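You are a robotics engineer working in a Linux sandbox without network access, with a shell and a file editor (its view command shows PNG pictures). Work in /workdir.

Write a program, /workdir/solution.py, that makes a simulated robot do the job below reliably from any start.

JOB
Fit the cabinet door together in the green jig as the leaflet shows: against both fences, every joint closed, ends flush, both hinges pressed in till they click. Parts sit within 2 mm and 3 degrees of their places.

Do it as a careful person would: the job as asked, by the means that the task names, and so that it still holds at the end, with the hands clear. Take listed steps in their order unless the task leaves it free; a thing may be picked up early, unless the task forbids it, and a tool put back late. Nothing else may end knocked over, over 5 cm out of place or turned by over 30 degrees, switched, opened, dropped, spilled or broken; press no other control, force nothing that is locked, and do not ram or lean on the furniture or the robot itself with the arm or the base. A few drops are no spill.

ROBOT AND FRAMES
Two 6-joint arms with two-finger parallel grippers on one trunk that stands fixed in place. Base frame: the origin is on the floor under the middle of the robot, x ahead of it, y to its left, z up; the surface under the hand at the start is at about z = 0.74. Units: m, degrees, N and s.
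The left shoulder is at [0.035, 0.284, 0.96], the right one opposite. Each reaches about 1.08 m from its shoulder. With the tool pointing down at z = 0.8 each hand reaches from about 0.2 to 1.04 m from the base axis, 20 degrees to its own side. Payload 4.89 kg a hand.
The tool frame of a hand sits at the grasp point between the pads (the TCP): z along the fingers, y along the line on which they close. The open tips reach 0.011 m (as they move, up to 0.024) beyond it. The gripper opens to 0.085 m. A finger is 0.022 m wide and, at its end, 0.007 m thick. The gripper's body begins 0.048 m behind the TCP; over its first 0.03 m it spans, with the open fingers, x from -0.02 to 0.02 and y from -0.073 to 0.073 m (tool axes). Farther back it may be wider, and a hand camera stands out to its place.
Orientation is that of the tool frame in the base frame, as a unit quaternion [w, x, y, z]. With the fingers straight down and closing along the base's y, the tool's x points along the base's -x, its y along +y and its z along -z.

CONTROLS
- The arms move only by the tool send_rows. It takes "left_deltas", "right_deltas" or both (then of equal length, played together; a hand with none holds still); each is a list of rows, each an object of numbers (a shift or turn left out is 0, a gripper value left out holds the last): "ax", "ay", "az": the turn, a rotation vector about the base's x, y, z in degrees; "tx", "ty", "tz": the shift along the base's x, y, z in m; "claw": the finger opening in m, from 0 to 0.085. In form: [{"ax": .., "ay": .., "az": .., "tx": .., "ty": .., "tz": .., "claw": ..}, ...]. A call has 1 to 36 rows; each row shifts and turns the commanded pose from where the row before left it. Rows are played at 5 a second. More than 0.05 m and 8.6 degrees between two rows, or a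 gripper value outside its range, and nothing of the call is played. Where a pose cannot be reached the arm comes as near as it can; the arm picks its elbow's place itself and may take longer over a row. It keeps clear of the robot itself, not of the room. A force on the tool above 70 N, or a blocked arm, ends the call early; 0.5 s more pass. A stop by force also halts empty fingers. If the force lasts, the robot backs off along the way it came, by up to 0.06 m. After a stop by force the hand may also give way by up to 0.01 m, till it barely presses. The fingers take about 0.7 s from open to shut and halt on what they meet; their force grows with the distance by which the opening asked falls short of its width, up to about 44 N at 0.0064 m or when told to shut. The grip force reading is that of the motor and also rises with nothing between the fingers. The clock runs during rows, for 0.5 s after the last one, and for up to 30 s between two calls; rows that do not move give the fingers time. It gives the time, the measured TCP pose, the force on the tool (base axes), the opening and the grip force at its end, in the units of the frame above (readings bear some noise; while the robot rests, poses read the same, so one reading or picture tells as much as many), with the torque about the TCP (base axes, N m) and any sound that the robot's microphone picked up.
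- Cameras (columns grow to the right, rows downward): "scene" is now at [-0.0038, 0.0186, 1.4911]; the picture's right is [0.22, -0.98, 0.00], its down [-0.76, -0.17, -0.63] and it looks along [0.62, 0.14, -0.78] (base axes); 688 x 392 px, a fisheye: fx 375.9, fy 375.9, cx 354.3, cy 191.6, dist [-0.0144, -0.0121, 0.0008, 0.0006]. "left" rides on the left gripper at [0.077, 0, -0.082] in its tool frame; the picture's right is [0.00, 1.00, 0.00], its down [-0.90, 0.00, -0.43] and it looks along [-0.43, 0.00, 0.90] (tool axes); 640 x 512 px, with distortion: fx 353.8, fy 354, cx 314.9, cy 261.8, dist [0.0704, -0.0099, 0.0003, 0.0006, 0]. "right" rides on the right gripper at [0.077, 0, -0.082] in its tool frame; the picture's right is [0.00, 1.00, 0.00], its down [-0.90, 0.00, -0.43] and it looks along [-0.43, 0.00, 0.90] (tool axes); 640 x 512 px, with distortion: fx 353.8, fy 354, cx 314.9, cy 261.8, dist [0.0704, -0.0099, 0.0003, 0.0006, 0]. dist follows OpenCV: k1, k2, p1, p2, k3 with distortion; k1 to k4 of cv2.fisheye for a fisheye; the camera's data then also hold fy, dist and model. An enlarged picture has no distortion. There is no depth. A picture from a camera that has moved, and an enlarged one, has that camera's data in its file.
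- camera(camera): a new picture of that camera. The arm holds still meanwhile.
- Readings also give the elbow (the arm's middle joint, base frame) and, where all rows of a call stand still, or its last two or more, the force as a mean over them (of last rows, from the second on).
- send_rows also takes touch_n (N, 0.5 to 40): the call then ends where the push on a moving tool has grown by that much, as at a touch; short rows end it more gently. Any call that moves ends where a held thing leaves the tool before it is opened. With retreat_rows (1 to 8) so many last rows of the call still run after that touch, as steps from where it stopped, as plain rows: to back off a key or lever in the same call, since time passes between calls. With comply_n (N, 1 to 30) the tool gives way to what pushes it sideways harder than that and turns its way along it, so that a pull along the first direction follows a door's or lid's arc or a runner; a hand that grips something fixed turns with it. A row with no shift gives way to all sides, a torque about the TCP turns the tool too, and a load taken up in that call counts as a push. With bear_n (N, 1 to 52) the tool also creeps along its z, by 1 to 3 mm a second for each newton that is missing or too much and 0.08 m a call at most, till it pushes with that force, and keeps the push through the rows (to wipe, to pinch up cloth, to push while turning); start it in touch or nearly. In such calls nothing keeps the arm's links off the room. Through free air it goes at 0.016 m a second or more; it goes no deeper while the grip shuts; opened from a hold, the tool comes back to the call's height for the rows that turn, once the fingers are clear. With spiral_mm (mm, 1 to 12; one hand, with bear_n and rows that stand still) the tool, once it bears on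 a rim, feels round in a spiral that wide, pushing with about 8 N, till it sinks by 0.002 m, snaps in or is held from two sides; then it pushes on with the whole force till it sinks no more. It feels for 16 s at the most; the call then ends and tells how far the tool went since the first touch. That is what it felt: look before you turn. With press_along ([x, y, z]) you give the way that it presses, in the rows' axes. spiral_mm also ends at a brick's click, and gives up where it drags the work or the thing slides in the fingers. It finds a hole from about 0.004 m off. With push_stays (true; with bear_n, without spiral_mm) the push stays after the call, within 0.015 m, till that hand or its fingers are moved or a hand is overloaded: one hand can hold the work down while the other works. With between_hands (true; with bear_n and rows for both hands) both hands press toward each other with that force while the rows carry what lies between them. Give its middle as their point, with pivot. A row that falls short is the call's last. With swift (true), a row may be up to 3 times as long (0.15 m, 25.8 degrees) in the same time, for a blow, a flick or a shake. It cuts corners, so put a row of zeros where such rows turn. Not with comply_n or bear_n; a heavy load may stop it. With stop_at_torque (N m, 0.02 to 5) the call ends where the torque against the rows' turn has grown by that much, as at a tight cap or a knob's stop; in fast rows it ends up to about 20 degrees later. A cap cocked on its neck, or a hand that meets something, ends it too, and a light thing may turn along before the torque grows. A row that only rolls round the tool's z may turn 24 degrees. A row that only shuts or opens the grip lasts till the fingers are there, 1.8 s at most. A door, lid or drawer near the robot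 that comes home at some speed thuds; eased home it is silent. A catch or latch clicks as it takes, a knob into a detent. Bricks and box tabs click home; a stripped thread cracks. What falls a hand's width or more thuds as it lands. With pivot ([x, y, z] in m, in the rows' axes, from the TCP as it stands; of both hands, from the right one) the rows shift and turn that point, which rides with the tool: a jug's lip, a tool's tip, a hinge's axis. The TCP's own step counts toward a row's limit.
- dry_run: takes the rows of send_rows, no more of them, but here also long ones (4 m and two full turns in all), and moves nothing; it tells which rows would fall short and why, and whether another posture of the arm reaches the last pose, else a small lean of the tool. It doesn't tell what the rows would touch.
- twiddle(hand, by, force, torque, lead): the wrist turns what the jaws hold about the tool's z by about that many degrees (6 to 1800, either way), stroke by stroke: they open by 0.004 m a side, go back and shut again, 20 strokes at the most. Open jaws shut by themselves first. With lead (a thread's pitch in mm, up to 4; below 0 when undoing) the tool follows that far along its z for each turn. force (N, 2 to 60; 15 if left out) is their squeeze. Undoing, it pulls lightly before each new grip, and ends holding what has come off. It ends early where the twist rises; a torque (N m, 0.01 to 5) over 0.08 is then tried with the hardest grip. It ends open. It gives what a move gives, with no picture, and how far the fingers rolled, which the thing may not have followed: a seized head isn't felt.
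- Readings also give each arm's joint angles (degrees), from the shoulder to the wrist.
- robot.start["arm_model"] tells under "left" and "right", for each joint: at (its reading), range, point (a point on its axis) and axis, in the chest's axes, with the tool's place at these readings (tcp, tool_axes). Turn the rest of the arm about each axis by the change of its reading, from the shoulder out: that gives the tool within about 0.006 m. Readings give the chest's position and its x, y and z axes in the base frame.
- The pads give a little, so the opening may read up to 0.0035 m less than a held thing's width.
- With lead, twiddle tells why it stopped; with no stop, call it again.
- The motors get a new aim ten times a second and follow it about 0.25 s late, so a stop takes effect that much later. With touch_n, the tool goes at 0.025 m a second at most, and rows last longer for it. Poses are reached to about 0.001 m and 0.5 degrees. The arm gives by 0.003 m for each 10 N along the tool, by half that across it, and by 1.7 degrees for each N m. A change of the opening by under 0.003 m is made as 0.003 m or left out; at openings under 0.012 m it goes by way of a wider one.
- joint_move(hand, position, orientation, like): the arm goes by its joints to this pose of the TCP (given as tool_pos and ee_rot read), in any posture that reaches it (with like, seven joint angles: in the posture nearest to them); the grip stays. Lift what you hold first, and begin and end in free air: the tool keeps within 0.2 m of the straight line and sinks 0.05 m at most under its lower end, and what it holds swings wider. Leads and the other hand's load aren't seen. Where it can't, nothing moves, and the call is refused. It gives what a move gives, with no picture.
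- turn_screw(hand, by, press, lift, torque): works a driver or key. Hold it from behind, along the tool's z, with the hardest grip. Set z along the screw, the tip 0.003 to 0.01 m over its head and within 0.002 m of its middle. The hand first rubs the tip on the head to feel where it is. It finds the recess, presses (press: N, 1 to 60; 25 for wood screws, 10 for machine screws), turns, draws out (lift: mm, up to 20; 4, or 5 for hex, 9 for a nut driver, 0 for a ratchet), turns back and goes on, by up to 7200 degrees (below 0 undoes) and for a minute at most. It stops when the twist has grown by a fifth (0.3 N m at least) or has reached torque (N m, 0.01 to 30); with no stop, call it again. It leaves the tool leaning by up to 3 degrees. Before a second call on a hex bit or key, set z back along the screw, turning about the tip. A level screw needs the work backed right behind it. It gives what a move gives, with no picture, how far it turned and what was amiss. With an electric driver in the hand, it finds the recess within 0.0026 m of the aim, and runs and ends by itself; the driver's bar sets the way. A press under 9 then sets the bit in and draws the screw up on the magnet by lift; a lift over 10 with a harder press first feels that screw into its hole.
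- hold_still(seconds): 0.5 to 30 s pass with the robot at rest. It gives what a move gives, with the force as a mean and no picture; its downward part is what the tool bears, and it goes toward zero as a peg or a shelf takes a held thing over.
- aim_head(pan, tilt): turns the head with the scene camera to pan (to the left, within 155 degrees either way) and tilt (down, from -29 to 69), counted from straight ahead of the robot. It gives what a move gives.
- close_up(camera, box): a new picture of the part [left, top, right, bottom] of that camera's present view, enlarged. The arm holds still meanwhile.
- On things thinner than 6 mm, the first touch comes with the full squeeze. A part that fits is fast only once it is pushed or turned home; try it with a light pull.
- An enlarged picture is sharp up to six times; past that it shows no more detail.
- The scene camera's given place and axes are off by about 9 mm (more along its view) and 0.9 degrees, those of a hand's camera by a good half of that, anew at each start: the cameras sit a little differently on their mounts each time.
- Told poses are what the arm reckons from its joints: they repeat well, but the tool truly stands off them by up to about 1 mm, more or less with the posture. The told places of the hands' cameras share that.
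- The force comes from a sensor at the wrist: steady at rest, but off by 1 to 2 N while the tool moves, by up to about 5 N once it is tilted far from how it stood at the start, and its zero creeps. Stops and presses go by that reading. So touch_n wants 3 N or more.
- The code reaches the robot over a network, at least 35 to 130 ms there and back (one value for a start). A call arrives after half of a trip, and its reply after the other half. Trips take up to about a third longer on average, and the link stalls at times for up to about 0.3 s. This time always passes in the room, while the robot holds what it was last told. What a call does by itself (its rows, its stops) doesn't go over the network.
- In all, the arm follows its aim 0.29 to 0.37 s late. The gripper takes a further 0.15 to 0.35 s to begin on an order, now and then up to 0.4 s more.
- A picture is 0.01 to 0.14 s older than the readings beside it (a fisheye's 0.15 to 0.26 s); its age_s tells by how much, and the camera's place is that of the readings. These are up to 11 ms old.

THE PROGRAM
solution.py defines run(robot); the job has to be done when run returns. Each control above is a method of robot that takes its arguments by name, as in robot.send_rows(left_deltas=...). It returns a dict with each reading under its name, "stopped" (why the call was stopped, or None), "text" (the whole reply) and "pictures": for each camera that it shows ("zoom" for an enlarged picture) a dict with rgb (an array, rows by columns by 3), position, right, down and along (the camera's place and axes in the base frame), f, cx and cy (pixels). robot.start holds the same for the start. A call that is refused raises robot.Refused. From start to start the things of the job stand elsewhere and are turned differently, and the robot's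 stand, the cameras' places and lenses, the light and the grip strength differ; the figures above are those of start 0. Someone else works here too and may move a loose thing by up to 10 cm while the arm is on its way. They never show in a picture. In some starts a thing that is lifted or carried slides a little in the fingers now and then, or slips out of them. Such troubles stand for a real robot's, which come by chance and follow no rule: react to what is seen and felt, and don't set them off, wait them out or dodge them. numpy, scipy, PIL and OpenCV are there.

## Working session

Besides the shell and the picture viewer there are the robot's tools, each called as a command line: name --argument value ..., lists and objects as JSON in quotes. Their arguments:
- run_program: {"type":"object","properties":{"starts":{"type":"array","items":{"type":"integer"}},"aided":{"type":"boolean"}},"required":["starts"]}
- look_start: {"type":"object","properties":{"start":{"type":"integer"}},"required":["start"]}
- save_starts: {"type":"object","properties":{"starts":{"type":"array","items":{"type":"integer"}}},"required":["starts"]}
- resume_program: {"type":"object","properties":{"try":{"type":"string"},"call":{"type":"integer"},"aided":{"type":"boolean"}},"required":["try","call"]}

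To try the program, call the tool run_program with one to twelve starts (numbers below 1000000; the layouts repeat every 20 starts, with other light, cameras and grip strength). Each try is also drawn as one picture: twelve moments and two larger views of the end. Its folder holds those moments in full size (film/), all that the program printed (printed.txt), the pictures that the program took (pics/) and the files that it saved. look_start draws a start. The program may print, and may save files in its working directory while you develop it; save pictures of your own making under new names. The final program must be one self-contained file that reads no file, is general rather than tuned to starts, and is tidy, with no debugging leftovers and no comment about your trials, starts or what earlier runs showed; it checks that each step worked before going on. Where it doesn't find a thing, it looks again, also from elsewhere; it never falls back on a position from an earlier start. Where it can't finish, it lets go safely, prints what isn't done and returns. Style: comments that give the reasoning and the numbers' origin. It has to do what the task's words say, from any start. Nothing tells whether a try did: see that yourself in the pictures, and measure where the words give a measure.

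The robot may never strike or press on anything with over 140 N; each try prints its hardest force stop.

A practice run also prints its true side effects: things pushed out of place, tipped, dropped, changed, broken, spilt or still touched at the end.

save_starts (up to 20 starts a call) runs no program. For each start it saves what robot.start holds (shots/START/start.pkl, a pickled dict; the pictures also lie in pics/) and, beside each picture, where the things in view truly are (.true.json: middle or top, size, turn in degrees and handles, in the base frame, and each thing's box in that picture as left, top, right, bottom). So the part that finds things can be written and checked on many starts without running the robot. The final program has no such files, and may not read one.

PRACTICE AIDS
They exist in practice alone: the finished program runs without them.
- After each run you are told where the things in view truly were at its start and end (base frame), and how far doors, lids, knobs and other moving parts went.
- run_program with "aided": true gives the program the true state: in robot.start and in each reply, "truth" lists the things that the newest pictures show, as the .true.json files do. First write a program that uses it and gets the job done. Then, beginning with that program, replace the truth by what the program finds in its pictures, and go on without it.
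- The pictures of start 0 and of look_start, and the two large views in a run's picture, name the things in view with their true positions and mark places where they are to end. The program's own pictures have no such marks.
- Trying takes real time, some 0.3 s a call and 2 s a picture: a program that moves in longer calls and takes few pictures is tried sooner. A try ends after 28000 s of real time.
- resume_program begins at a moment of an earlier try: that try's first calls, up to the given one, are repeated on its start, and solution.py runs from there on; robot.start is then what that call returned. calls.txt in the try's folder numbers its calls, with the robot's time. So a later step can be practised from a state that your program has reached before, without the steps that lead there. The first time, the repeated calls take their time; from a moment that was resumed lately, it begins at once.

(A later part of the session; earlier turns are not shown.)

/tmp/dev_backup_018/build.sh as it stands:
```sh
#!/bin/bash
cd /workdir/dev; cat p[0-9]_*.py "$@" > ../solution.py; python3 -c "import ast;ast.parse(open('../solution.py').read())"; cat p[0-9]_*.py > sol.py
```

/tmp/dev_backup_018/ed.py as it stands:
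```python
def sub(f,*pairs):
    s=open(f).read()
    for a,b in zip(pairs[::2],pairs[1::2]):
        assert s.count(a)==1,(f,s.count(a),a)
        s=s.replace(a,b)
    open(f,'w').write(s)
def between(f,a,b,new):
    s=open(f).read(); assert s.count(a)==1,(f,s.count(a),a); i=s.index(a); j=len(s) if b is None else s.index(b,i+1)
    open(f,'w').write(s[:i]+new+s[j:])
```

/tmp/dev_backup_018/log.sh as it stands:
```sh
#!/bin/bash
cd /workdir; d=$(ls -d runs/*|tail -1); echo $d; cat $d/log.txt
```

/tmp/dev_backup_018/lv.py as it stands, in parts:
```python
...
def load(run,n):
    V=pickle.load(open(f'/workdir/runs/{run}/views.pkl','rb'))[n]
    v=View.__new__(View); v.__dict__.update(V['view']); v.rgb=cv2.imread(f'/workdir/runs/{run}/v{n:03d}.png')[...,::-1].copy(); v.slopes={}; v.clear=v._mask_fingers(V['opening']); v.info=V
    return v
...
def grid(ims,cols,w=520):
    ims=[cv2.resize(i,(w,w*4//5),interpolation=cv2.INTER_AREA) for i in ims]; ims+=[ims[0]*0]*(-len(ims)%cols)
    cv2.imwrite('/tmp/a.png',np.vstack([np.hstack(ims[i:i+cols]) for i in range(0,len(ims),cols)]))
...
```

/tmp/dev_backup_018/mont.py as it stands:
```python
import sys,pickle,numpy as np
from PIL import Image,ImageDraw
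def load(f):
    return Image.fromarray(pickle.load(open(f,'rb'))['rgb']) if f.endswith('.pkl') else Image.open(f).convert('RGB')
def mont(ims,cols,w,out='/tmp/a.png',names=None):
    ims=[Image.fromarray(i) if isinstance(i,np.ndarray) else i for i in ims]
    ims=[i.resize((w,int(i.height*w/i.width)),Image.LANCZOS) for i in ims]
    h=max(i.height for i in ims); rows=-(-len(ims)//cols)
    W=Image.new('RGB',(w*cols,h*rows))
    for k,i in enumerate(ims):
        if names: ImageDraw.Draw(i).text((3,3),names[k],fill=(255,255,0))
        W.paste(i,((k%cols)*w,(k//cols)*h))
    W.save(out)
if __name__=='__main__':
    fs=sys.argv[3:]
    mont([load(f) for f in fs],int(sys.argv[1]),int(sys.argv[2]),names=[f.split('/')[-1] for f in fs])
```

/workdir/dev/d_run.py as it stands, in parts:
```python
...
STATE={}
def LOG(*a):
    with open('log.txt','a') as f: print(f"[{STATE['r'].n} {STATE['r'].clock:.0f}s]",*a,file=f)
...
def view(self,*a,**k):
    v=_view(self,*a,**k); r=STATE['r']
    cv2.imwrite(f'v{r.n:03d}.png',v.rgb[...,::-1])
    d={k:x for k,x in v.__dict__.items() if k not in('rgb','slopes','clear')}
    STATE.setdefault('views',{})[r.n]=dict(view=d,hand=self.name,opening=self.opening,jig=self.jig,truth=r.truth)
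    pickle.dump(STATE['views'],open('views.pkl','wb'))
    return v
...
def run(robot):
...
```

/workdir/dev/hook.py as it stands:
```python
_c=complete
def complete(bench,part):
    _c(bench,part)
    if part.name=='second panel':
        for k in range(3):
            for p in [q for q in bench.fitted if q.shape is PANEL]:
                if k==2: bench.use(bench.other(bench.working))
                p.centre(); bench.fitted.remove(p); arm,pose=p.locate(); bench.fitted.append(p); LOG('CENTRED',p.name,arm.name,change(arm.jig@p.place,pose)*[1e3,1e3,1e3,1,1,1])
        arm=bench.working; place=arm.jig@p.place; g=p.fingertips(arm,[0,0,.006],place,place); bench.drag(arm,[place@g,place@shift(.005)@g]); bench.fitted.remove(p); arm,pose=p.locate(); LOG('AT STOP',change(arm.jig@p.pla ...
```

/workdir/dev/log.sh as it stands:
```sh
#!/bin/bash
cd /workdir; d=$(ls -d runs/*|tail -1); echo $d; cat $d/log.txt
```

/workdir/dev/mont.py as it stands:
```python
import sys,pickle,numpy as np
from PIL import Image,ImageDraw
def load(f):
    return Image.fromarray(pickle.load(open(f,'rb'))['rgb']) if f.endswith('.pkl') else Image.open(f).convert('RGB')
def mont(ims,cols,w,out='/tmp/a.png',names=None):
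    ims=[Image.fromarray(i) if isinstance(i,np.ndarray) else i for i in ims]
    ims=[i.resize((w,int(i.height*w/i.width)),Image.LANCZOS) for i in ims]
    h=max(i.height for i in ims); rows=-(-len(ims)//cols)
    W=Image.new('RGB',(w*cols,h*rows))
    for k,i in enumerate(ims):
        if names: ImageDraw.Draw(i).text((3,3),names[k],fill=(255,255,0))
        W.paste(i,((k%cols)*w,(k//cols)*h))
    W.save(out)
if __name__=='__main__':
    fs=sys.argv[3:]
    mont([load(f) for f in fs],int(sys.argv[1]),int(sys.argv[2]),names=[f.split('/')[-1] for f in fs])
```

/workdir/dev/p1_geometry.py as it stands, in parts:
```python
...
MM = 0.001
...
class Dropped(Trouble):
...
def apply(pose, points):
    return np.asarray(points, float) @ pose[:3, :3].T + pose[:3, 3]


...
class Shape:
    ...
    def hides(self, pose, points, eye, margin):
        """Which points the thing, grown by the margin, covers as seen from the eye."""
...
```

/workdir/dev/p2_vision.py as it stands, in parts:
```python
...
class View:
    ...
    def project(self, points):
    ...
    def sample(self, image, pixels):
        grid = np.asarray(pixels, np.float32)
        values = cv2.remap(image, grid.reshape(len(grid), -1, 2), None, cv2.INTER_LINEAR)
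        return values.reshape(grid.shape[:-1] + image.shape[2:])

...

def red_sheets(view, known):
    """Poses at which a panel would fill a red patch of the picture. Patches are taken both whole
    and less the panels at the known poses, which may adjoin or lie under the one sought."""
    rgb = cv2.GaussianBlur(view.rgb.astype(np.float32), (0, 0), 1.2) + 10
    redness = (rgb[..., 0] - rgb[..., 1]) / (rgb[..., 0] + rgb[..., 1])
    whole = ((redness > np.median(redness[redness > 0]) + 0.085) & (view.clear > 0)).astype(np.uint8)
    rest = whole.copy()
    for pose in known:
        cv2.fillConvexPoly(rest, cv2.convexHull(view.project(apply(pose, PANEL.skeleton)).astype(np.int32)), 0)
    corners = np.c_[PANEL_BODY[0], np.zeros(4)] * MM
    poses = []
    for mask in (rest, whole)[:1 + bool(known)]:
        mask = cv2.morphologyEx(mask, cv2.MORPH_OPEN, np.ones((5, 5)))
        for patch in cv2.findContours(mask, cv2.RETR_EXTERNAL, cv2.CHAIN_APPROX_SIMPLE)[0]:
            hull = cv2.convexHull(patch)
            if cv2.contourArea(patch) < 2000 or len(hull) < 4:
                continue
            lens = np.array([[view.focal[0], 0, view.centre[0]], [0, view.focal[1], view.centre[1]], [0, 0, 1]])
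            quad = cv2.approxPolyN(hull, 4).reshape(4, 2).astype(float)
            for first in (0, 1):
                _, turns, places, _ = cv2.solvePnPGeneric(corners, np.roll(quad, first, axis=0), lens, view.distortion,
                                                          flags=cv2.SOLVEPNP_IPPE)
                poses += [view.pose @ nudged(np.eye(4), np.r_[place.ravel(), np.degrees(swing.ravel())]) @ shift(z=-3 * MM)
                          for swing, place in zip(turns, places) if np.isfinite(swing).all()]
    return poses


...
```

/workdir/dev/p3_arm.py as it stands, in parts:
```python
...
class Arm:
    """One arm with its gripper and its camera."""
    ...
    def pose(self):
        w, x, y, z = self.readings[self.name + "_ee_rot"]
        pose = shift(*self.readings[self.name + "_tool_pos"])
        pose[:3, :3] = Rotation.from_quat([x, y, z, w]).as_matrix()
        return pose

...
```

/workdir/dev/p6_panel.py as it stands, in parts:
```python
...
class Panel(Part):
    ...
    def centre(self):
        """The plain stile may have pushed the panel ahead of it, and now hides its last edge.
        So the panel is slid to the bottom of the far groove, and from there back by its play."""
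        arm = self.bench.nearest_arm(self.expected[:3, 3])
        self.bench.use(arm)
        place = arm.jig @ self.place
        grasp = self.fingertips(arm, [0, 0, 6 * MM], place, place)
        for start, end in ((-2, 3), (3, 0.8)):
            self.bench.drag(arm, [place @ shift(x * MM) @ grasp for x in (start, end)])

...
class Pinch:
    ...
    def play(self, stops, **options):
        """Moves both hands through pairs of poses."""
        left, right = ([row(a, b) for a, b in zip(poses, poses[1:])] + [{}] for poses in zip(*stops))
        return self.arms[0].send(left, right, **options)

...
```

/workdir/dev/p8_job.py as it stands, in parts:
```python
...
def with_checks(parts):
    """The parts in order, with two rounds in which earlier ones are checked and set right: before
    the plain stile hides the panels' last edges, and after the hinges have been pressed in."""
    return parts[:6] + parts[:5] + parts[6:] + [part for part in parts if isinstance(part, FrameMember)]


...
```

```bash
cd /workdir/dev; ./log.sh | grep -v 'pads\|bores\|grooves' | awk '/-- middle rail/{c++} c>=1' | cut -c1-150
```

```text
[150 257s] -- middle rail
[152 261s]   seen [0.84 0.73 0.35 0.15]
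[154 263s]   inspect [ 638.79 -171.1   740.17] -1.2 0.91
[154 263s] middle rail right miss [ -84.98 -220.78  -12.  ] -1.2 at [ 638.79 -171.1   749.67] yaw -1.2 tilt 0.0 err [-1.21 -0.1   0.67] true yaw 89.0 
[154 263s]   drag clear [-13.89 -20.79] 0 90
[160 276s]   dragged [ 0.9   0.78 -0.04] [1.2 3.4 8.7]
[161 278s] -- middle rail
[164 282s]   confirm 0.91
[164 282s] middle rail right miss [ -98.05 -241.14  -12.  ] -1.14 at [ 625.72 -191.46  749.67] yaw -1.1 tilt 0.0 err [-1.28  0.54  0.67] true yaw 89.0
[164 282s]   plan 0 False
[166 286s]   last look [ 0.19  0.02 -0.  ] 0.9
[170 294s]   took 0.0499 [-0.3 -0.2  0.6] [-0.42 -0.36 -0.19]
[170 294s]   level 0.046
[172 298s] at [637.71  37.98 783.47] yaw 0.2 tilt 0.3 err [-1.29  0.98  0.47] true yaw 90.0 tilt 0
[174 302s]   down [ 0.63  0.04 -0.  ]
[176 305s] -- middle rail
[179 309s]   confirm 0.9
[179 309s] middle rail right miss [-85.32 -12.93  -0.  ] 0.04 at [638.45  36.76 761.67] yaw 0.1 tilt 0.0 err [-1.55 -0.24  0.67] true yaw 90.0 tilt 0
[184 317s]   took 0.0499 [-0.6 -0.4  0. ] [-0.65  0.04  0.49]
[187 321s]   sideways 0.4 [-0.2 -2.6  4. ]
[188 326s]   ahead -0.6 0.3 [-17.2  -5.2   3.1]
[191 330s] -- middle rail
[194 335s]   confirm 0.92
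[194 335s] middle rail right miss [ 0.   -1.78 -0.  ] -0.02 at [724.48  47.9  761.67] yaw 0.0 tilt 0.0 err [-0.52 -0.1   0.67] true yaw 90.0 tilt 0
[199 344s]   took 0.0499 [-0.9 -0.5  0.9] [-0.18  0.3  -0.51]
[202 346s]   sideways 0.4 [-0.3 -1.9  2.4]
[203 348s]   ahead -1.0 -0.1 [-15.1  -4.6   5.7]
[206 351s] -- middle rail
[209 356s]   confirm 0.92
[209 356s] middle rail right miss [ 0.   -0.12 -0.  ] -0.01 at [724.64  49.56 761.67] yaw 0.0 tilt 0.0 err [-0.36  0.56  0.67] true yaw 90.0 tilt 0
[209 356s] -- second panel
[213 361s]   rack 0.62 [0.62 0.12 0.1  0.05]
[213 361s] second panel right miss [ 124.51 -222.86   42.6 ] 60.58 at [ 851.27 -243.78  801.17] yaw 78.3 tilt 90.0 err [-0.73  0.22  0.17] true yaw -1
[213 361s]   plan 0 0.106 0 0 0
[215 365s]   last look 0.74
[219 372s]   took 0.006 [-1.  -0.5  0.4]
[222 379s] at [710.6  -24.57 824.1 ] yaw -0.0 tilt 125.0
[223 382s]   down [ 0.76  0.08 -1.01] 0.006 [-1.  -1.4 -0.3]
[226 390s] -- second panel
[229 395s]   on pad 0.97
[229 395s] second panel right miss [ -9.12 -12.94   0.  ] -0.01 at [714.7  -33.25 761.57] yaw 0.0 tilt 0.0 err [-1.3  -0.25  0.57] true yaw -90.0 tilt
[236 408s]   dragged [ 0.08 -0.38  0.06] [-2.9 -1.5  4.5]
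[237 410s] -- second panel
[240 414s]   on pad 0.97
[240 414s] second panel right miss [ 0.08 -0.07 -0.  ] -0.01 at [723.9  -20.38 761.57] yaw 0.0 tilt 0.0 err [-1.1   0.62  0.57] true yaw -90.0 tilt 0
[246 424s]   dragged [-0.83  0.31 -0.04] [-3.1 -1.5  5.1]
[252 432s]   dragged [ 0.37  0.12 -0.14] [0.8 0.  3.5]
[256 438s]   on pad 0.98
[256 438s] CENTRED first panel right [ 0.48 -0.    0.   -0.    0.   -0.36]
[262 447s]   dragged [-0.52 -0.09 -0.14] [-3.4  0.3  3.7]
[269 457s]   dragged [ 1.38  0.82 -0.14] [ 0.9 -0.6  4.1]
[273 463s]   on pad 0.97
[273 463s] CENTRED second panel right [ 0.73 -0.14 -0.    0.   -0.   -0.08]
[278 471s]   dragged [-0.23  0.61 -0.04] [-3.1 -1.6  4.4]
[285 480s]   dragged [ 0.87  0.42 -0.04] [ 1.2 -0.6  3.6]
[289 486s]   on pad 0.98
[289 486s] CENTRED first panel right [ 0.41  0.   -0.    0.   -0.   -0.33]
[295 496s]   dragged [-0.72  0.41 -0.04] [-2.9  0.5  4.4]
[302 506s]   dragged [0.78 0.02 0.06] [ 0.7 -0.5  3.5]
[306 511s]   on pad 0.97
[306 511s] CENTRED second panel right [ 0.72  0.21 -0.    0.   -0.   -0.04]
[312 525s]   dragged [-1.   -0.64 -0.04] [-2.4  0.   3.4]
[318 533s]   dragged [1.2  0.06 0.16] [ 3.1 -0.3  2.7]
[322 539s]   on pad 0.98
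[322 539s] CENTRED first panel left [-0.14 -0.   -0.2  -0.    0.   -0.22]
[329 553s]   dragged [-0.82 -0.09 -0.04] [-3.4 -1.4  4. ]
[335 562s]   dragged [ 1.68  0.12 -0.04] [ 0.7 -0.5  3.6]
[339 567s]   on pad 0.97
[339 567s] CENTRED second panel right [ 0.81  0.17 -0.    0.   -0.   -0.08]
[344 575s]   dragged [-1.02  0.41 -0.14] [-3.4 -1.2  4. ]
[348 581s]   on pad 0.97
[348 581s] AT STOP [ 1.45  0.59 -0.    0.   -0.   -0.05]
[348 581s] DONE
[351 588s] -- second panel
```

```bash
cd /workdir/dev; cat > q.py <<'E'
from ed import *
sub('p6_panel.py','((-2, 3), (3, 0.8))','((-2, 3), (3, -0.2))','''and from there back by its play."""''','''and from there back by its 2 mm of
        play, plus the 1.2 mm that arm and pads give."""''')
E
python3 q.py
cat > q.py <<'E'
from ed import *
between('p8_job.py','def with_checks','def run(','''def with_checks(parts):
    """The parts in order, with two rounds in which earlier ones are checked and set right: before
    the plain stile hides the panels' last edges, and after the hinges have been pressed in."""
    frame, panels = ([part for part in parts if isinstance(part, kind)] for kind in (FrameMember, Panel))
    return parts[:6] + parts[:5] + parts[6:] + frame + panels


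''')
E
python3 q.py
cat > hook_drop.txt <<'E'
rng=np.random.default_rng(int(STATE['r'].start['left_tool_pos'][0]*1e4)+SEED)
_send=Arm.send; dropped={}
def send(self,rows,other_rows=(),**o):
    part=STATE['steps'][0] if STATE['steps'] else None
    if self.loaded and isinstance(part,KINDS) and dropped.get(part.name,0)<1 and not o and sum(abs(r.get('ty',0)) for r in rows)>.08 and rng.random()<PROB:
        dropped[part.name]=1; k=int(len(rows)*rng.uniform(.15,.95))
        try: _send(self,rows[:k]); _send(self,[{'claw':min(self.opening+.012,.085)},{},{}])
        except Dropped: pass
        self.loaded=False; LOG('INJECTED',k,len(rows),apply(inv(self.jig),self.pose[:3,3])); raise Dropped(self.pose)
    return _send(self,rows,other_rows,**o)
Arm.send=send
E
(echo "SEED,KINDS,PROB=0,Panel,1"; cat hook_drop.txt) > hook.py; ./build.sh d_run.py
```

```text
(no output)
```

run_program --starts '[6,4,18]' --aided true

```text
start 6: the program ran to its end; ended at 1150 s after 552 calls; force stops 0; side effects: none; picture: runs/028_start6/film.png
truly, at the start (base frame, m): bored stile middle [0.757, 0.242, 0.749], turned -3.0 degrees; plain stile middle [0.821, 0.339, 0.749], turned 2.0 degrees; end rail middle [0.651, -0.313, 0.749], turned -89.0 degrees; middle rail middle [0.635, -0.229, 0.749], turned -93.0 degrees; end rail middle [0.593, -0.453, 0.749], turned 25.0 degrees; door panel middle [0.878, -0.332, 0.801], turned -90.0 degrees; door panel middle [0.945, -0.31, 0.801], turned -90.0 degrees; press-in hinge middle [0.721, 0.506, 0.749], turned -84.0 degrees; press-in hinge middle [0.805, 0.56, 0.749], turned -133.0 degrees
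truly, at the end (base frame, m): bored stile middle [0.812, 0.0, 0.761], turned -90.0 degrees; plain stile middle [0.821, 0.339, 0.749], turned 2.0 degrees; end rail middle [0.651, -0.313, 0.749], turned -89.0 degrees; middle rail middle [0.636, -0.23, 0.749], turned -93.0 degrees; end rail middle [0.725, 0.14, 0.761], turned -90.0 degrees; door panel middle [0.537, -0.238, 0.751], turned 101.0 degrees; door panel middle [0.944, -0.31, 0.801], turned -174.0 degrees; press-in hinge middle [0.721, 0.506, 0.749], turned -84.0 degrees; press-in hinge middle [0.805, 0.56, 0.749], turned -133.0 degrees; hinge holder middle [0.802, 0.456, 0.751], turned 8.0 degrees
first panel: a part slipped out of the fingers
the first panel could not be fitted

start 4: the program ran to its end; ended at 866 s after 437 calls; force stops 0; side effects: none; picture: runs/028_start4/film.png
truly, at the start (base frame, m): bored stile middle [0.645, 0.389, 0.749], turned -4.0 degrees; plain stile middle [0.67, 0.5, 0.749], turned 1.0 degrees; end rail middle [0.556, -0.141, 0.749], turned -128.0 degrees; middle rail middle [0.514, -0.346, 0.749], turned -1.0 degrees; end rail middle [0.632, -0.353, 0.749], turned -133.0 degrees; door panel middle [0.674, -0.139, 0.801], turned 0.0 degrees; door panel middle [0.744, -0.146, 0.801], turned 0.0 degrees; press-in hinge middle [0.501, 0.637, 0.759], turned -33.0 degrees; press-in hinge middle [0.677, 0.643, 0.749], turned -5.0 degrees; panel holder middle [0.709, -0.142, 0.757], turned -95.0 degrees; hinge holder middle [0.559, 0.62, 0.751], turned 11.0 degrees
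truly, at the end (base frame, m): 
first panel: a part slipped out of the fingers
second panel: a part slipped out of the fingers
second panel: the second panel is no longer where it was

start 18: the program ran to its end; ended at 474 s after 267 calls; force stops 0; side effects: none; picture: runs/028_start18/film.png
truly, at the start (base frame, m): bored stile middle [0.656, 0.199, 0.749], turned -180.0 degrees; plain stile middle [0.723, 0.284, 0.749], turned 2.0 degrees; end rail middle [0.623, -0.432, 0.749], turned 73.0 degrees; middle rail middle [0.671, -0.323, 0.749], turned -88.0 degrees; end rail middle [0.564, -0.562, 0.749], turned -2.0 degrees; door panel middle [0.822, -0.343, 0.801], turned 0.0 degrees; door panel middle [0.892, -0.35, 0.801], turned 0.0 degrees; press-in hinge middle [0.62, 0.463, 0.749], turned 3.0 degrees; press-in hinge middle [0.857, 0.424, 0.749], turned -146.0 degrees; panel holder middle [0.857, -0.346, 0.757], turned -96.0 degrees
truly, at the end (base frame, m): 
first panel: a part slipped out of the fingers
second panel: a part slipped out of the fingers
```

```bash
cd /workdir/dev; cat > pl.sh <<'E'
#!/bin/bash
# pl.sh RUN WORD N : log lines of the steps whose name has WORD
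echo "== $1"; awk -v w="$2" '/\] -- /{p=index($0,w)>0} p' /workdir/runs/$1/log.txt | grep -v 'rack\|on pad\|took\|  down\|\] at \|bores\|grooves\|level' | sed 's/ at \[[^]]*\]//; s/  */ /g; s/array//g' | cut -c1-150 | head -${3:-40}
E
chmod +x pl.sh; ./pl.sh 028_start6 panel 42;  ./pl.sh 028_start4 panel 100; ./pl.sh 028_start18 panel 50
```

```text
== 028_start6
[117 192s] -- first panel
[123 201s] first panel right miss [ 150.22 -402.24 42.6 ] -55.11 yaw -71.0 tilt 90.0 err [-0.63 -0.5 -0.23] true yaw -90.0 tilt 90
[123 201s] plan 0 0.106 0 0 0
[125 205s] last look 0.72
[130 215s] KEY heard thud
[130 215s] INJECTED 13 30 [ 0.08 -0.17 0.23]
[130 215s] TROUBLE a part slipped out of the fingers
[130 215s] -- first panel
[133 219s] fallen rough 0.67 [ 0.57 -0.22 0.78]
[137 225s] fallen 0.58
[137 225s] first panel right miss [-155.18 -291.93 -0.31] 26.52 yaw 27.5 tilt 15.1 err [-0.65 -2.14 0.75] true yaw 115.0 tilt 164
[137 225s] pinch [0.71 0.04 0.76] 0 (180, 0) 0.786
[139 232s] pinch down False [-0.07 0.42 -0.9 ]
[141 239s] pinch down False [-0.66 0.97 0.16]
[142 240s] squeezed [([-3.7, 2.3, 0. ]), ([ 1.5, -3.9, 1.7])]
[144 250s] carried [([-0.3, 0.6, -0.5]), ([-0.3, -0.6, 1.7])]
[145 253s] lowered [([ 0.2, 0.4, -0.8]), ([ 0.2, -0.3, 2.2])] -0.0003775928130784756
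[147 258s] -- first panel
[150 262s] fallen rough 0.37 [0.53 0.14 0.87]
[154 268s] fallen 0.27
[156 271s] fallen rough 0.56 [ 0.47 -0.08 0.84]
[160 276s] fallen 0.27
[162 280s] fallen rough 0.51 [ 0.9 -0.26 0.83]
[166 286s] fallen 0.4
[168 289s] fallen rough 0.67 [ 0.57 -0.22 0.76]
[172 294s] fallen 0.64
[172 294s] first panel right miss [-156.06 -290.57 -0.71] 26.55 yaw 27.6 tilt 15.5 err [-1.54 -1.76 0.35] true yaw 116.0 tilt 164
[172 294s] pinch [0.71 0.04 0.76] 0 (180, 0) 0.786
[174 301s] pinch down False [ 0.83 -0.51 0.29]
[176 308s] pinch down False [0.34 0.53 0.15]
[177 309s] squeezed [([-3.2, 2.1, 0. ]), ([ 2.3, -4.4, 2.7])]
[179 319s] carried [([-0.2, -0.2, -0.5]), ([ 0.3, -0.4, 1.4])]
[180 322s] lowered [([ 0. , 0.3, -0.8]), ([-0.5, -0.7, 1.5])] 0.0005224071869215363
[182 327s] -- first panel
[185 332s] fallen rough 0.53 [0.68 0.02 0.8 ]
[189 337s] fallen 0.76
[189 337s] first panel right miss [24.46 24.18 -6.57] -0.09 yaw -0.1 tilt 1.7 err [180.81 313.02 -5.41] true yaw 116.0 tilt 164
[195 349s] dragged [-0.56 -0.16 -5.94] [-3.4 -1.1 5.8]
[196 350s] -- first panel
[201 358s] fallen rough 0.57 [ 0.55 -0.16 0.81]
[205 363s] fallen 0.58
[205 363s] first panel right miss [-157.45 -289.76 0.15] 25.43 yaw 26.6 tilt 15.5 err [-1.92 -0.85 1.21] true yaw 116.0 tilt 164
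== 028_start4
[113 187s] -- first panel
[119 196s] first panel right miss [ 46.62 -357.96 42.6 ] 65.24 yaw 84.5 tilt 90.0 err [ 0.56 0.47 -0.43] true yaw 0.0 tilt 90
[119 196s] plan 0 0.106 0 0 0
[121 200s] last look 0.66
[126 211s] KEY heard thud
[126 211s] INJECTED 11 30 [ 0.03 -0.18 0.23]
[126 211s] TROUBLE a part slipped out of the fingers
[126 211s] -- first panel
[129 216s] fallen rough 0.86 [ 0.56 -0.03 0.76]
[133 221s] fallen 0.87
[133 221s] first panel right miss [ -70.61 -253.33 -6.11] 84.22 yaw 84.2 tilt 0.0 err [ 0.35 -0.61 -0.14] true yaw 174.0 tilt 180
[133 221s] pinch [0.61 0.19 0.76] 0 (180, 0) 0.789
[136 232s] pinch down True [-0.48 0.1 -0.87]
[139 240s] pinch down True [ 0.38 -0.08 -0.87]
[140 242s] squeezed [([-6.9, 0.8, 0. ]), ([ 7.1, -1. , -1.4])]
[141 249s] carried [([0.1, 7.1, 1.6]), ([-0.9, -7.3, -1.2])]
[142 252s] lowered [([-0.4, 7. , 2.1]), ([ 0. , -6.3, -0.7])] -0.0012775928130784875
[144 258s] -- first panel
[147 262s] fallen rough 0.93 [0.61 0.19 0.76]
[151 267s] fallen 0.94
[151 267s] first panel right miss [-13.22 -32.32 -0.19] -0.06 yaw -0.1 tilt 6.9 err [-0.26 0.03 -0.25] true yaw 90.0 tilt 173
[158 282s] dragged [-0.36 -0.14 -0.04] [-1.7 -1. 4.1]
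[159 283s] -- first panel
[162 287s] first panel right miss [ 0.14 0.02 -0. ] -0.14 yaw -0.1 tilt 0.0 err [13.1 32.73 -0.03] true yaw 90.0 tilt 173
[197 349s] -- second panel
[201 354s] second panel right miss [ 122.66 -225.63 42.6 ] 65.53 yaw 84.9 tilt 90.0 err [ 0.63 0.35 -0.43] true yaw -5.0 tilt 90
[201 354s] plan 0 0.106 0 0 0
[203 358s] last look 0.67
[210 373s] INJECTED 15 24 [ 0.02 -0.16 0.15]
[210 373s] TROUBLE a part slipped out of the fingers
[210 373s] -- second panel
[213 377s] fallen rough 0.84 [0.62 0.23 0.73]
[217 382s] fallen 0.5
[217 382s] second panel right miss [ 3.65 133.78 -14.5 ] 68.86 yaw 46.4 tilt 88.1 err [ 18.71 24.36 -17.44] true yaw 90.0 tilt 173
[217 382s] plan 4 0.106 0 -40 0
[219 388s] last look 0.02
[219 388s] TROUBLE the second panel is no longer where it was
[219 388s] -- second panel
[224 396s] fallen rough 0.78 [0.63 0.01 0.76]
[228 402s] fallen 0.81
[228 402s] second panel right miss [ 0.59 -71.99 4.76] -5.55 yaw -5.7 tilt 8.5 err [ 13.11 -179.32 4.69] true yaw 90.0 tilt 173
[228 402s] pinch [0.61 0.05 0.76] 0 (180, 0) 0.789
[230 409s] pinch down False [0.59 0.24 0.88]
[232 415s] pinch down False [ 0.19 0.39 -0.17]
[233 416s] squeezed [([0.2, 6.7, 2.6]), ([-1.8, -4. , 1.4])]
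[234 419s] carried [([0.2, 0.2, 2.2]), ([-0.7, -0.3, -1.4])]
[235 422s] lowered [([-0.5, 0.6, 1.4]), ([-0.3, 0.1, -1.1])] 0.008422407186921443
[237 428s] -- second panel
[240 432s] fallen rough 0.83 [0.63 0.01 0.77]
[244 437s] fallen 0.8
[244 437s] second panel right miss [ 0.43 -74.9 5.2 ] -5.62 yaw -5.7 tilt 8.4 err [ 12.95 -182.2 5.13] true yaw 90.0 tilt 173
[244 437s] pinch [0.61 0.05 0.76] 0 (180, 0) 0.789
[246 444s] pinch down False [ 0.1 -0.7 0.45]
[248 450s] pinch down False [0.51 0.05 0.27]
[249 452s] squeezed [([0.9, 5.6, 1.7]), ([-0.5, -3.8, 1.4])]
[250 455s] carried [([0.1, 0.1, 1.2]), ([-0.3, 0.1, -1.5])]
[251 457s] lowered [([-0.2, 0.8, 1.7]), ([-0.3, 0.2, -0.8])] 0.008422407186921443
[253 463s] -- second panel
[256 467s] fallen rough 0.83 [0.62 0. 0.77]
[260 472s] fallen 0.79
[260 472s] second panel right miss [ -0.33 -78.37 5.01] -5.94 yaw -6.0 tilt 8.3 err [ 12.19 -185.68 4.94] true yaw 90.0 tilt 173
[260 472s] pinch [0.61 0.05 0.76] 0 (180, 0) 0.789
[262 479s] pinch down False [ 0.31 -1.17 -0.46]
[264 486s] pinch down False [-0.42 -0.07 0.25]
[265 487s] squeezed [([1.2, 4.6, 2.8]), ([-1.4, -3.7, 1.8])]
[266 490s] carried [([-0.7, 0.6, 1.9]), ([-0.7, -0.1, -1.6])]
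[267 493s] lowered [([-0.2, 0.6, 2.1]), ([-0.4, 0.1, -0.6])] 0.008322407186921454
[269 498s] -- second panel
[272 502s] fallen rough 0.83 [ 0.62 -0. 0.77]
[276 508s] fallen 0.75
[276 508s] second panel right miss [ -1.02 -81.44 4.65] -5.97 yaw -6.0 tilt 8.4 err [ 11.49 -188.71 4.58] true yaw 90.0 tilt 173
[276 508s] pinch [0.61 0.05 0.76] 0 (180, 0) 0.789
[278 514s] pinch down False [ 0.23 -0.44 -0.61]
[280 521s] pinch down False [ 0.17 0.56 -0.17]
[281 522s] squeezed [([0.6, 5.7, 1.9]), ([-1.4, -3.4, 1.3])]
[282 526s] carried [([0.3, 0.3, 1.6]), ([-0.2, -0.3, -1.4])]
[283 528s] lowered [([-0.5, 0.5, 1.2]), ([-0.9, 0.1, -0.8])] 0.00782240718692151
[285 534s] -- second panel
[288 538s] fallen rough 0.83 [ 0.62 -0. 0.77]
[292 543s] fallen 0.75
[292 543s] second panel right miss [ -1.54 -84.88 4.21] -5.41 yaw -5.2 tilt 9.2 err [-121.03 141.01 -35.86] true yaw -5.0 tilt 90
[292 543s] pinch [0.61 0.05 0.76] 0 (180, 0) 0.789
[294 550s] pinch down False [0.55 0.62 0.11]
[296 556s] pinch down False [ 0.14 -0.34 0.03]
[297 558s] squeezed [([0. , 1.7, 2. ]), ([-0.8, 0. , -0.2])]
[298 561s] carried [([-0.2, 0. , 1.5]), ([-0.5, 0. , -1.1])]
[299 563s] lowered [([0.2, 0.4, 1.1]), ([-0.9, -0.1, -0.6])] 0.007922407186921498
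[301 569s] -- second panel
[304 573s] fallen rough 0.83 [ 0.62 -0.01 0.77]
[308 579s] fallen 0.74
[308 579s] second panel right miss [ -2.37 -89.25 5.19] -5.01 yaw -4.8 tilt 8.9 err [-121.84 136.62 -34.88] true yaw -5.0 tilt 90
[308 579s] pinch [0.61 0.05 0.76] 0 (180, 0) 0.789
[310 585s] pinch down False [ 0.05 -0.11 -0.72]
[312 592s] pinch down False [0.6 0.05 0.24]
[313 593s] squeezed [([-0.1, 1.4, 1.3]), ([-0.9, -0.3, -0.2])]
[314 597s] carried [([-0.4, 0.4, 1.1]), ([ 0.1, -0.3, -0.7])]
[315 599s] lowered [([-0.3, 0.4, 1.8]), ([-0.7, 0. , -0.6])] 0.007922407186921498
[317 605s] -- second panel
[320 609s] fallen rough 0.83 [ 0.62 -0.01 0.77]
[324 614s] fallen 0.74
== 028_start18
[115 190s] -- first panel
[119 199s] first panel right miss [ 144.61 -361.97 42.6 ] 64.6 yaw 83.7 tilt 90.0 err [ 0.47 0.54 -0.03] true yaw 0.0 tilt 90
[119 199s] plan 0 0.106 0 0 0
[121 204s] last look 0.61
[128 218s] KEY heard thud
[128 218s] INJECTED 17 30 [ 0.04 -0.07 0.23]
[128 218s] TROUBLE a part slipped out of the fingers
[128 218s] -- first panel
[131 223s] fallen rough 0.93 [ 0.58 -0.12 0.76]
[135 229s] fallen 0.94
[135 229s] first panel right miss [ -95.41 -136.58 -3.48] 70.93 yaw 71.0 tilt 3.2 err [ 0.31 0.28 -0.12] true yaw 161.0 tilt 176
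[135 229s] pinch [ 0.66 -0.01 0.76] 0 (180, 0) 0.786
[137 238s] pinch down False [ 0.4 -0. -0.17]
[139 244s] pinch down False [-0.31 -0. -0.03]
[140 246s] squeezed [([-6.3, 1.1, -0.6]), ([ 4.8, -2.5, 0.3])]
[141 252s] carried [([-0.8, 5.8, -1. ]), ([-0.6, -6.3, 0.3])]
[142 255s] lowered [([-0.6, 5.4, -0.6]), ([-0.5, -6. , 0.8])] -0.0002775928130784866
[144 260s] -- first panel
[147 265s] fallen rough 0.95 [ 0.66 -0.01 0.76]
[151 270s] fallen 0.94
[151 270s] first panel right miss [-14.16 -32.13 -0.6 ] -0.09 yaw -0.1 tilt 6.9 err [-0.27 -0.65 -0.25] true yaw 90.0 tilt 173
[156 282s] dragged [ 0.18 0.13 -0.14] [-1. -2.3 4.6]
[157 283s] -- first panel
[160 287s] first panel right miss [ 1.11 0.46 -0. ] -0.11 yaw -0.1 tilt 0.0 err [15. 32.3 0.37] true yaw 90.0 tilt 173
[167 298s] dragged [ 0.09 0.28 -0.04] [-2.3 -1.5 4.5]
[168 300s] -- first panel
[171 304s] first panel right miss [-1.08 -0.55 -0. ] -0.03 yaw -0.0 tilt 0.0 err [ 0.8 -0.71 0.37] true yaw 90.0 tilt 180
[178 315s] dragged [-0.26 0.4 -0.14] [-1.7 -0.8 5.9]
[179 316s] -- first panel
[182 320s] first panel right miss [-0.36 0.05 0. ] -0.07 yaw -0.0 tilt 0.0 err [ 0.53 -0.11 0.37] true yaw 90.0 tilt 180
[215 376s] -- second panel
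[219 381s] second panel right miss [ 219.82 -230.42 42.6 ] 64.68 yaw 83.8 tilt 90.0 err [-0.22 -0.26 -0.03] true yaw 170.0 tilt 90
[219 381s] plan 0 0.106 0 0 0
[221 385s] last look 0.57
[228 398s] INJECTED 4 24 [ 0.2 -0.28 0.15]
[228 398s] TROUBLE a part slipped out of the fingers
[228 398s] -- second panel
[231 404s] fallen rough 0.8 [ 0.87 -0.32 0.82]
[235 409s] fallen 0.73
[235 409s] second panel right miss [ 196.07 -197.73 68.31] -69.06 yaw -89.4 tilt 89.6 err [-17.99 32.15 25.69] true yaw 170.0 tilt 90
[235 409s] plan 0 0.106 0 0 0
[237 413s] last look 0.61
[247 437s] -- second panel
[250 442s] second panel right miss [-10.95 -12.4 0. ] 0.56 yaw 0.6 tilt 0.0 err [ -10. -152.56 0.37] true yaw 90.0 tilt 180
[258 456s] dragged [ 1.05 0.36 -0.14] [-1.8 -1.4 4.6]
[259 458s] -- second panel
[262 462s] second panel right miss [-0.59 0.12 -0. ] 0.18 yaw 0.2 tilt 0.0 err [ 0.36 -140.04 0.37] true yaw 90.0 tilt 180
[262 462s] DONE
[266 471s] -- second panel
```

```bash
cd /workdir/dev
python3 mont.py 3 480 ../runs/028_start6/v{133,137,189}.png ../runs/028_start4/v{213,224,228}.png; tail -22 ../runs/028_start4/log.txt | cut -c1-140 | grep -v 'rough\|on pad'
```

```text
[395 778s]   carried [array([-0.5,  1. ,  1.6]), array([-0.6, -0.2, -1.8])]
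[396 781s]   lowered [array([-1.1,  1.2,  1.4]), array([-0.3,  0.6, -0.7])] 0.00782240718692151
[398 786s] -- second panel
[405 796s]   fallen 0.72
[405 796s] second panel right miss [  -4.75 -111.58    2.18] -4.39 at [619.89 -32.63 763.03] yaw -5.1 tilt 16.1 err [-124.11  113.37  -37.97
[405 796s]   pinch [0.61 0.05 0.76] 0 (180, 0) 0.789
[408 805s]   pinch down True [-0.05 -0.26 -3.47]
[410 812s]   pinch down False [-0.04  0.14 -1.37]
[411 813s]   squeezed [array([-0.1,  5.8,  1.5]), array([-0.5, -4.8, -3.6])]
[412 817s]   carried [array([-1. ,  8. ,  1.5]), array([-0.1, -7.1, -1.6])]
[413 820s]   lowered [array([-1.1,  6.3,  4.7]), array([-0.7, -7.6,  1.1])] -0.0030775928130785113
[415 826s] -- second panel
[422 836s]   fallen 0.9
[422 836s] second panel right miss [-13.63 -32.61   0.6 ] -0.11 at [611.31  46.74 761.54] yaw -0.1 tilt 7.0 err [  -0.69 -140.26    0.54] tr
[428 849s]   dragged [ 0.25  0.27 -0.04] [-1.  -0.8  3.6]
[429 850s] -- second panel
[432 854s] second panel right miss [ 0.37  0.25 -0.  ] -0.25 at [625.33  79.96 760.97] yaw -0.2 tilt 0.0 err [  13.33 -107.04   -0.03] true 
[432 854s] DONE
[436 863s] -- second panel
```

View /tmp/a.png

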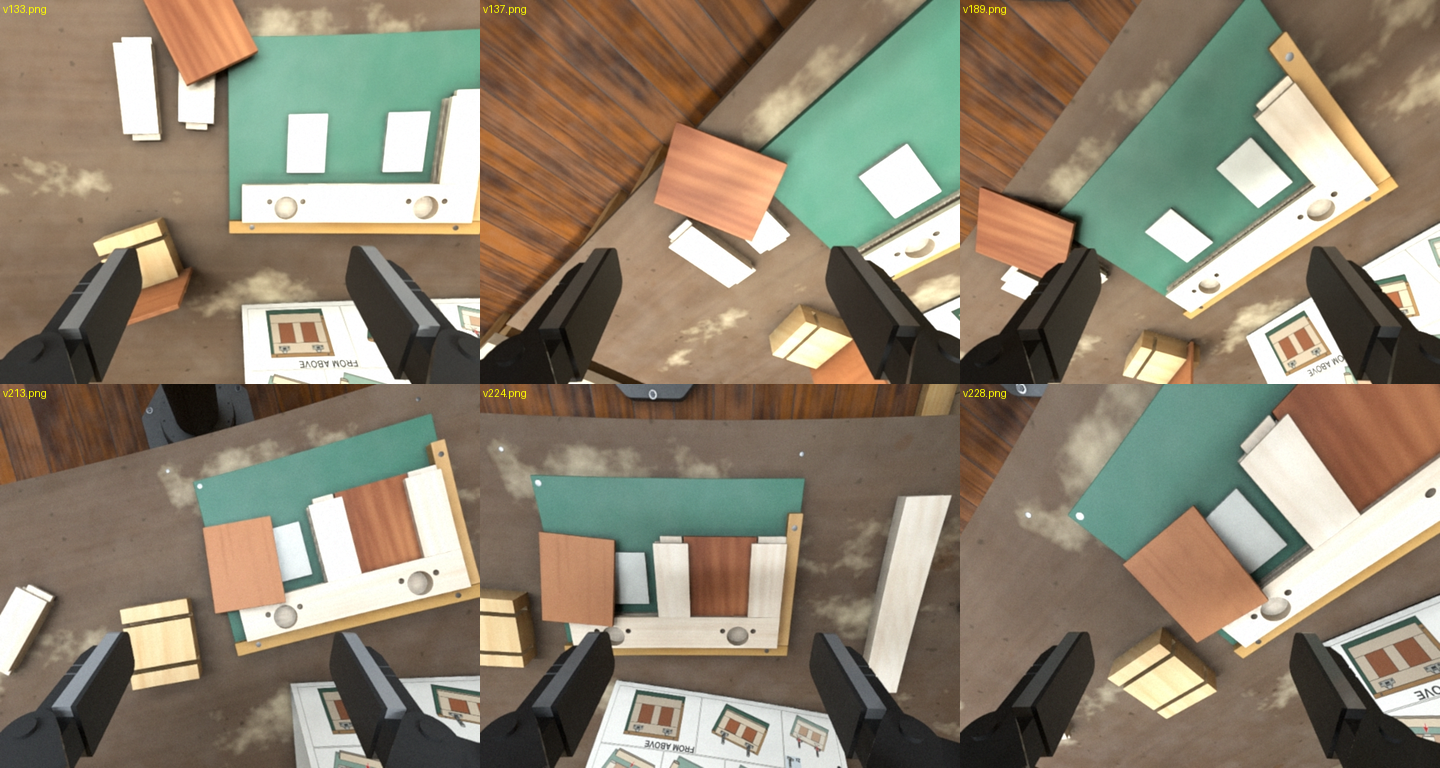

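```bash
cd /workdir/dev; cat > q.py <<'E'
from ed import *
sub('p2_vision.py','''def red_sheets(view, known):''','''def red_mask(view):
    """Where the picture is clearly redder than the brown table that fills most of it."""
    rgb = cv2.GaussianBlur(view.rgb.astype(np.float32), (0, 0), 1.2) + 10
    redness = (rgb[..., 0] - rgb[..., 1]) / (rgb[..., 0] + rgb[..., 1])
    return ((redness > np.percentile(redness[redness > 0], 35) + 0.08) & (view.clear > 0)).astype(np.uint8)


def red_share(view, mask, pose, others):
    """How much of a panel at this pose would show, and show red."""
    points = apply(pose, np.array([[x, y, 3] for x in range(-60, 61, 10) for y in range(-45, 46, 10)]) * MM)
    red = view.sample(mask, view.project(points)) > 0
    for shape, place in others:
        red &= ~shape.hides(place, points, view.eye, MM)
    return red.mean()


def red_sheets(view, whole, known):''','''    rgb = cv2.GaussianBlur(view.rgb.astype(np.float32), (0, 0), 1.2) + 10
    redness = (rgb[..., 0] - rgb[..., 1]) / (rgb[..., 0] + rgb[..., 1])
    whole = ((redness > np.median(redness[redness > 0]) + 0.085) & (view.clear > 0)).astype(np.uint8)
''','')
E
python3 q.py; ./build.sh d_run.py; cat > q.py <<'E'
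from lv import *
ims=[]
for run,n in [('028_start6',133),('028_start6',137),('028_start6',189),('028_start4',213),('028_start4',228),('028_start18',135),('028_start18',231),('028_start18',235),('024_start8',118)]:
    v=load(run,n); m=red_mask(v); im=v.rgb[...,::-1].copy(); im[m>0]=im[m>0]//2+np.array([120,0,0],np.uint8); ims.append(im)
    rgb = cv2.GaussianBlur(v.rgb.astype(np.float32), (0, 0), 1.2) + 10; r=(rgb[...,0]-rgb[...,1])/(rgb[...,0]+rgb[...,1]); print(run,n,np.percentile(r[r>0],[20,35,50,65,80,95])*100)
grid(ims,3,400)
E
python3 q.py
```

```text
028_start6 133 [ 2.23  6.35  7.57  8.04  8.67 18.38]
028_start6 137 [ 5.68  7.92  9.17 16.39 18.15 20.4 ]
028_start6 189 [ 4.14  6.72  7.78  8.72 13.31 19.53]
028_start4 213 [ 4.07  6.16  6.69  7.23  9.84 18.04]
028_start4 228 [ 2.79  5.66  6.67  7.28 13.16 20.3 ]
028_start18 135 [ 4.12  6.87  8.17  9.65 17.71 20.4 ]
028_start18 231 [ 3.52  6.93  7.75  8.3   9.05 11.12]
028_start18 235 [ 3.43  6.2   7.51  8.13  8.95 13.09]
024_start8 118 [ 3.88  6.66  8.17  8.72  9.38 13.81]
```

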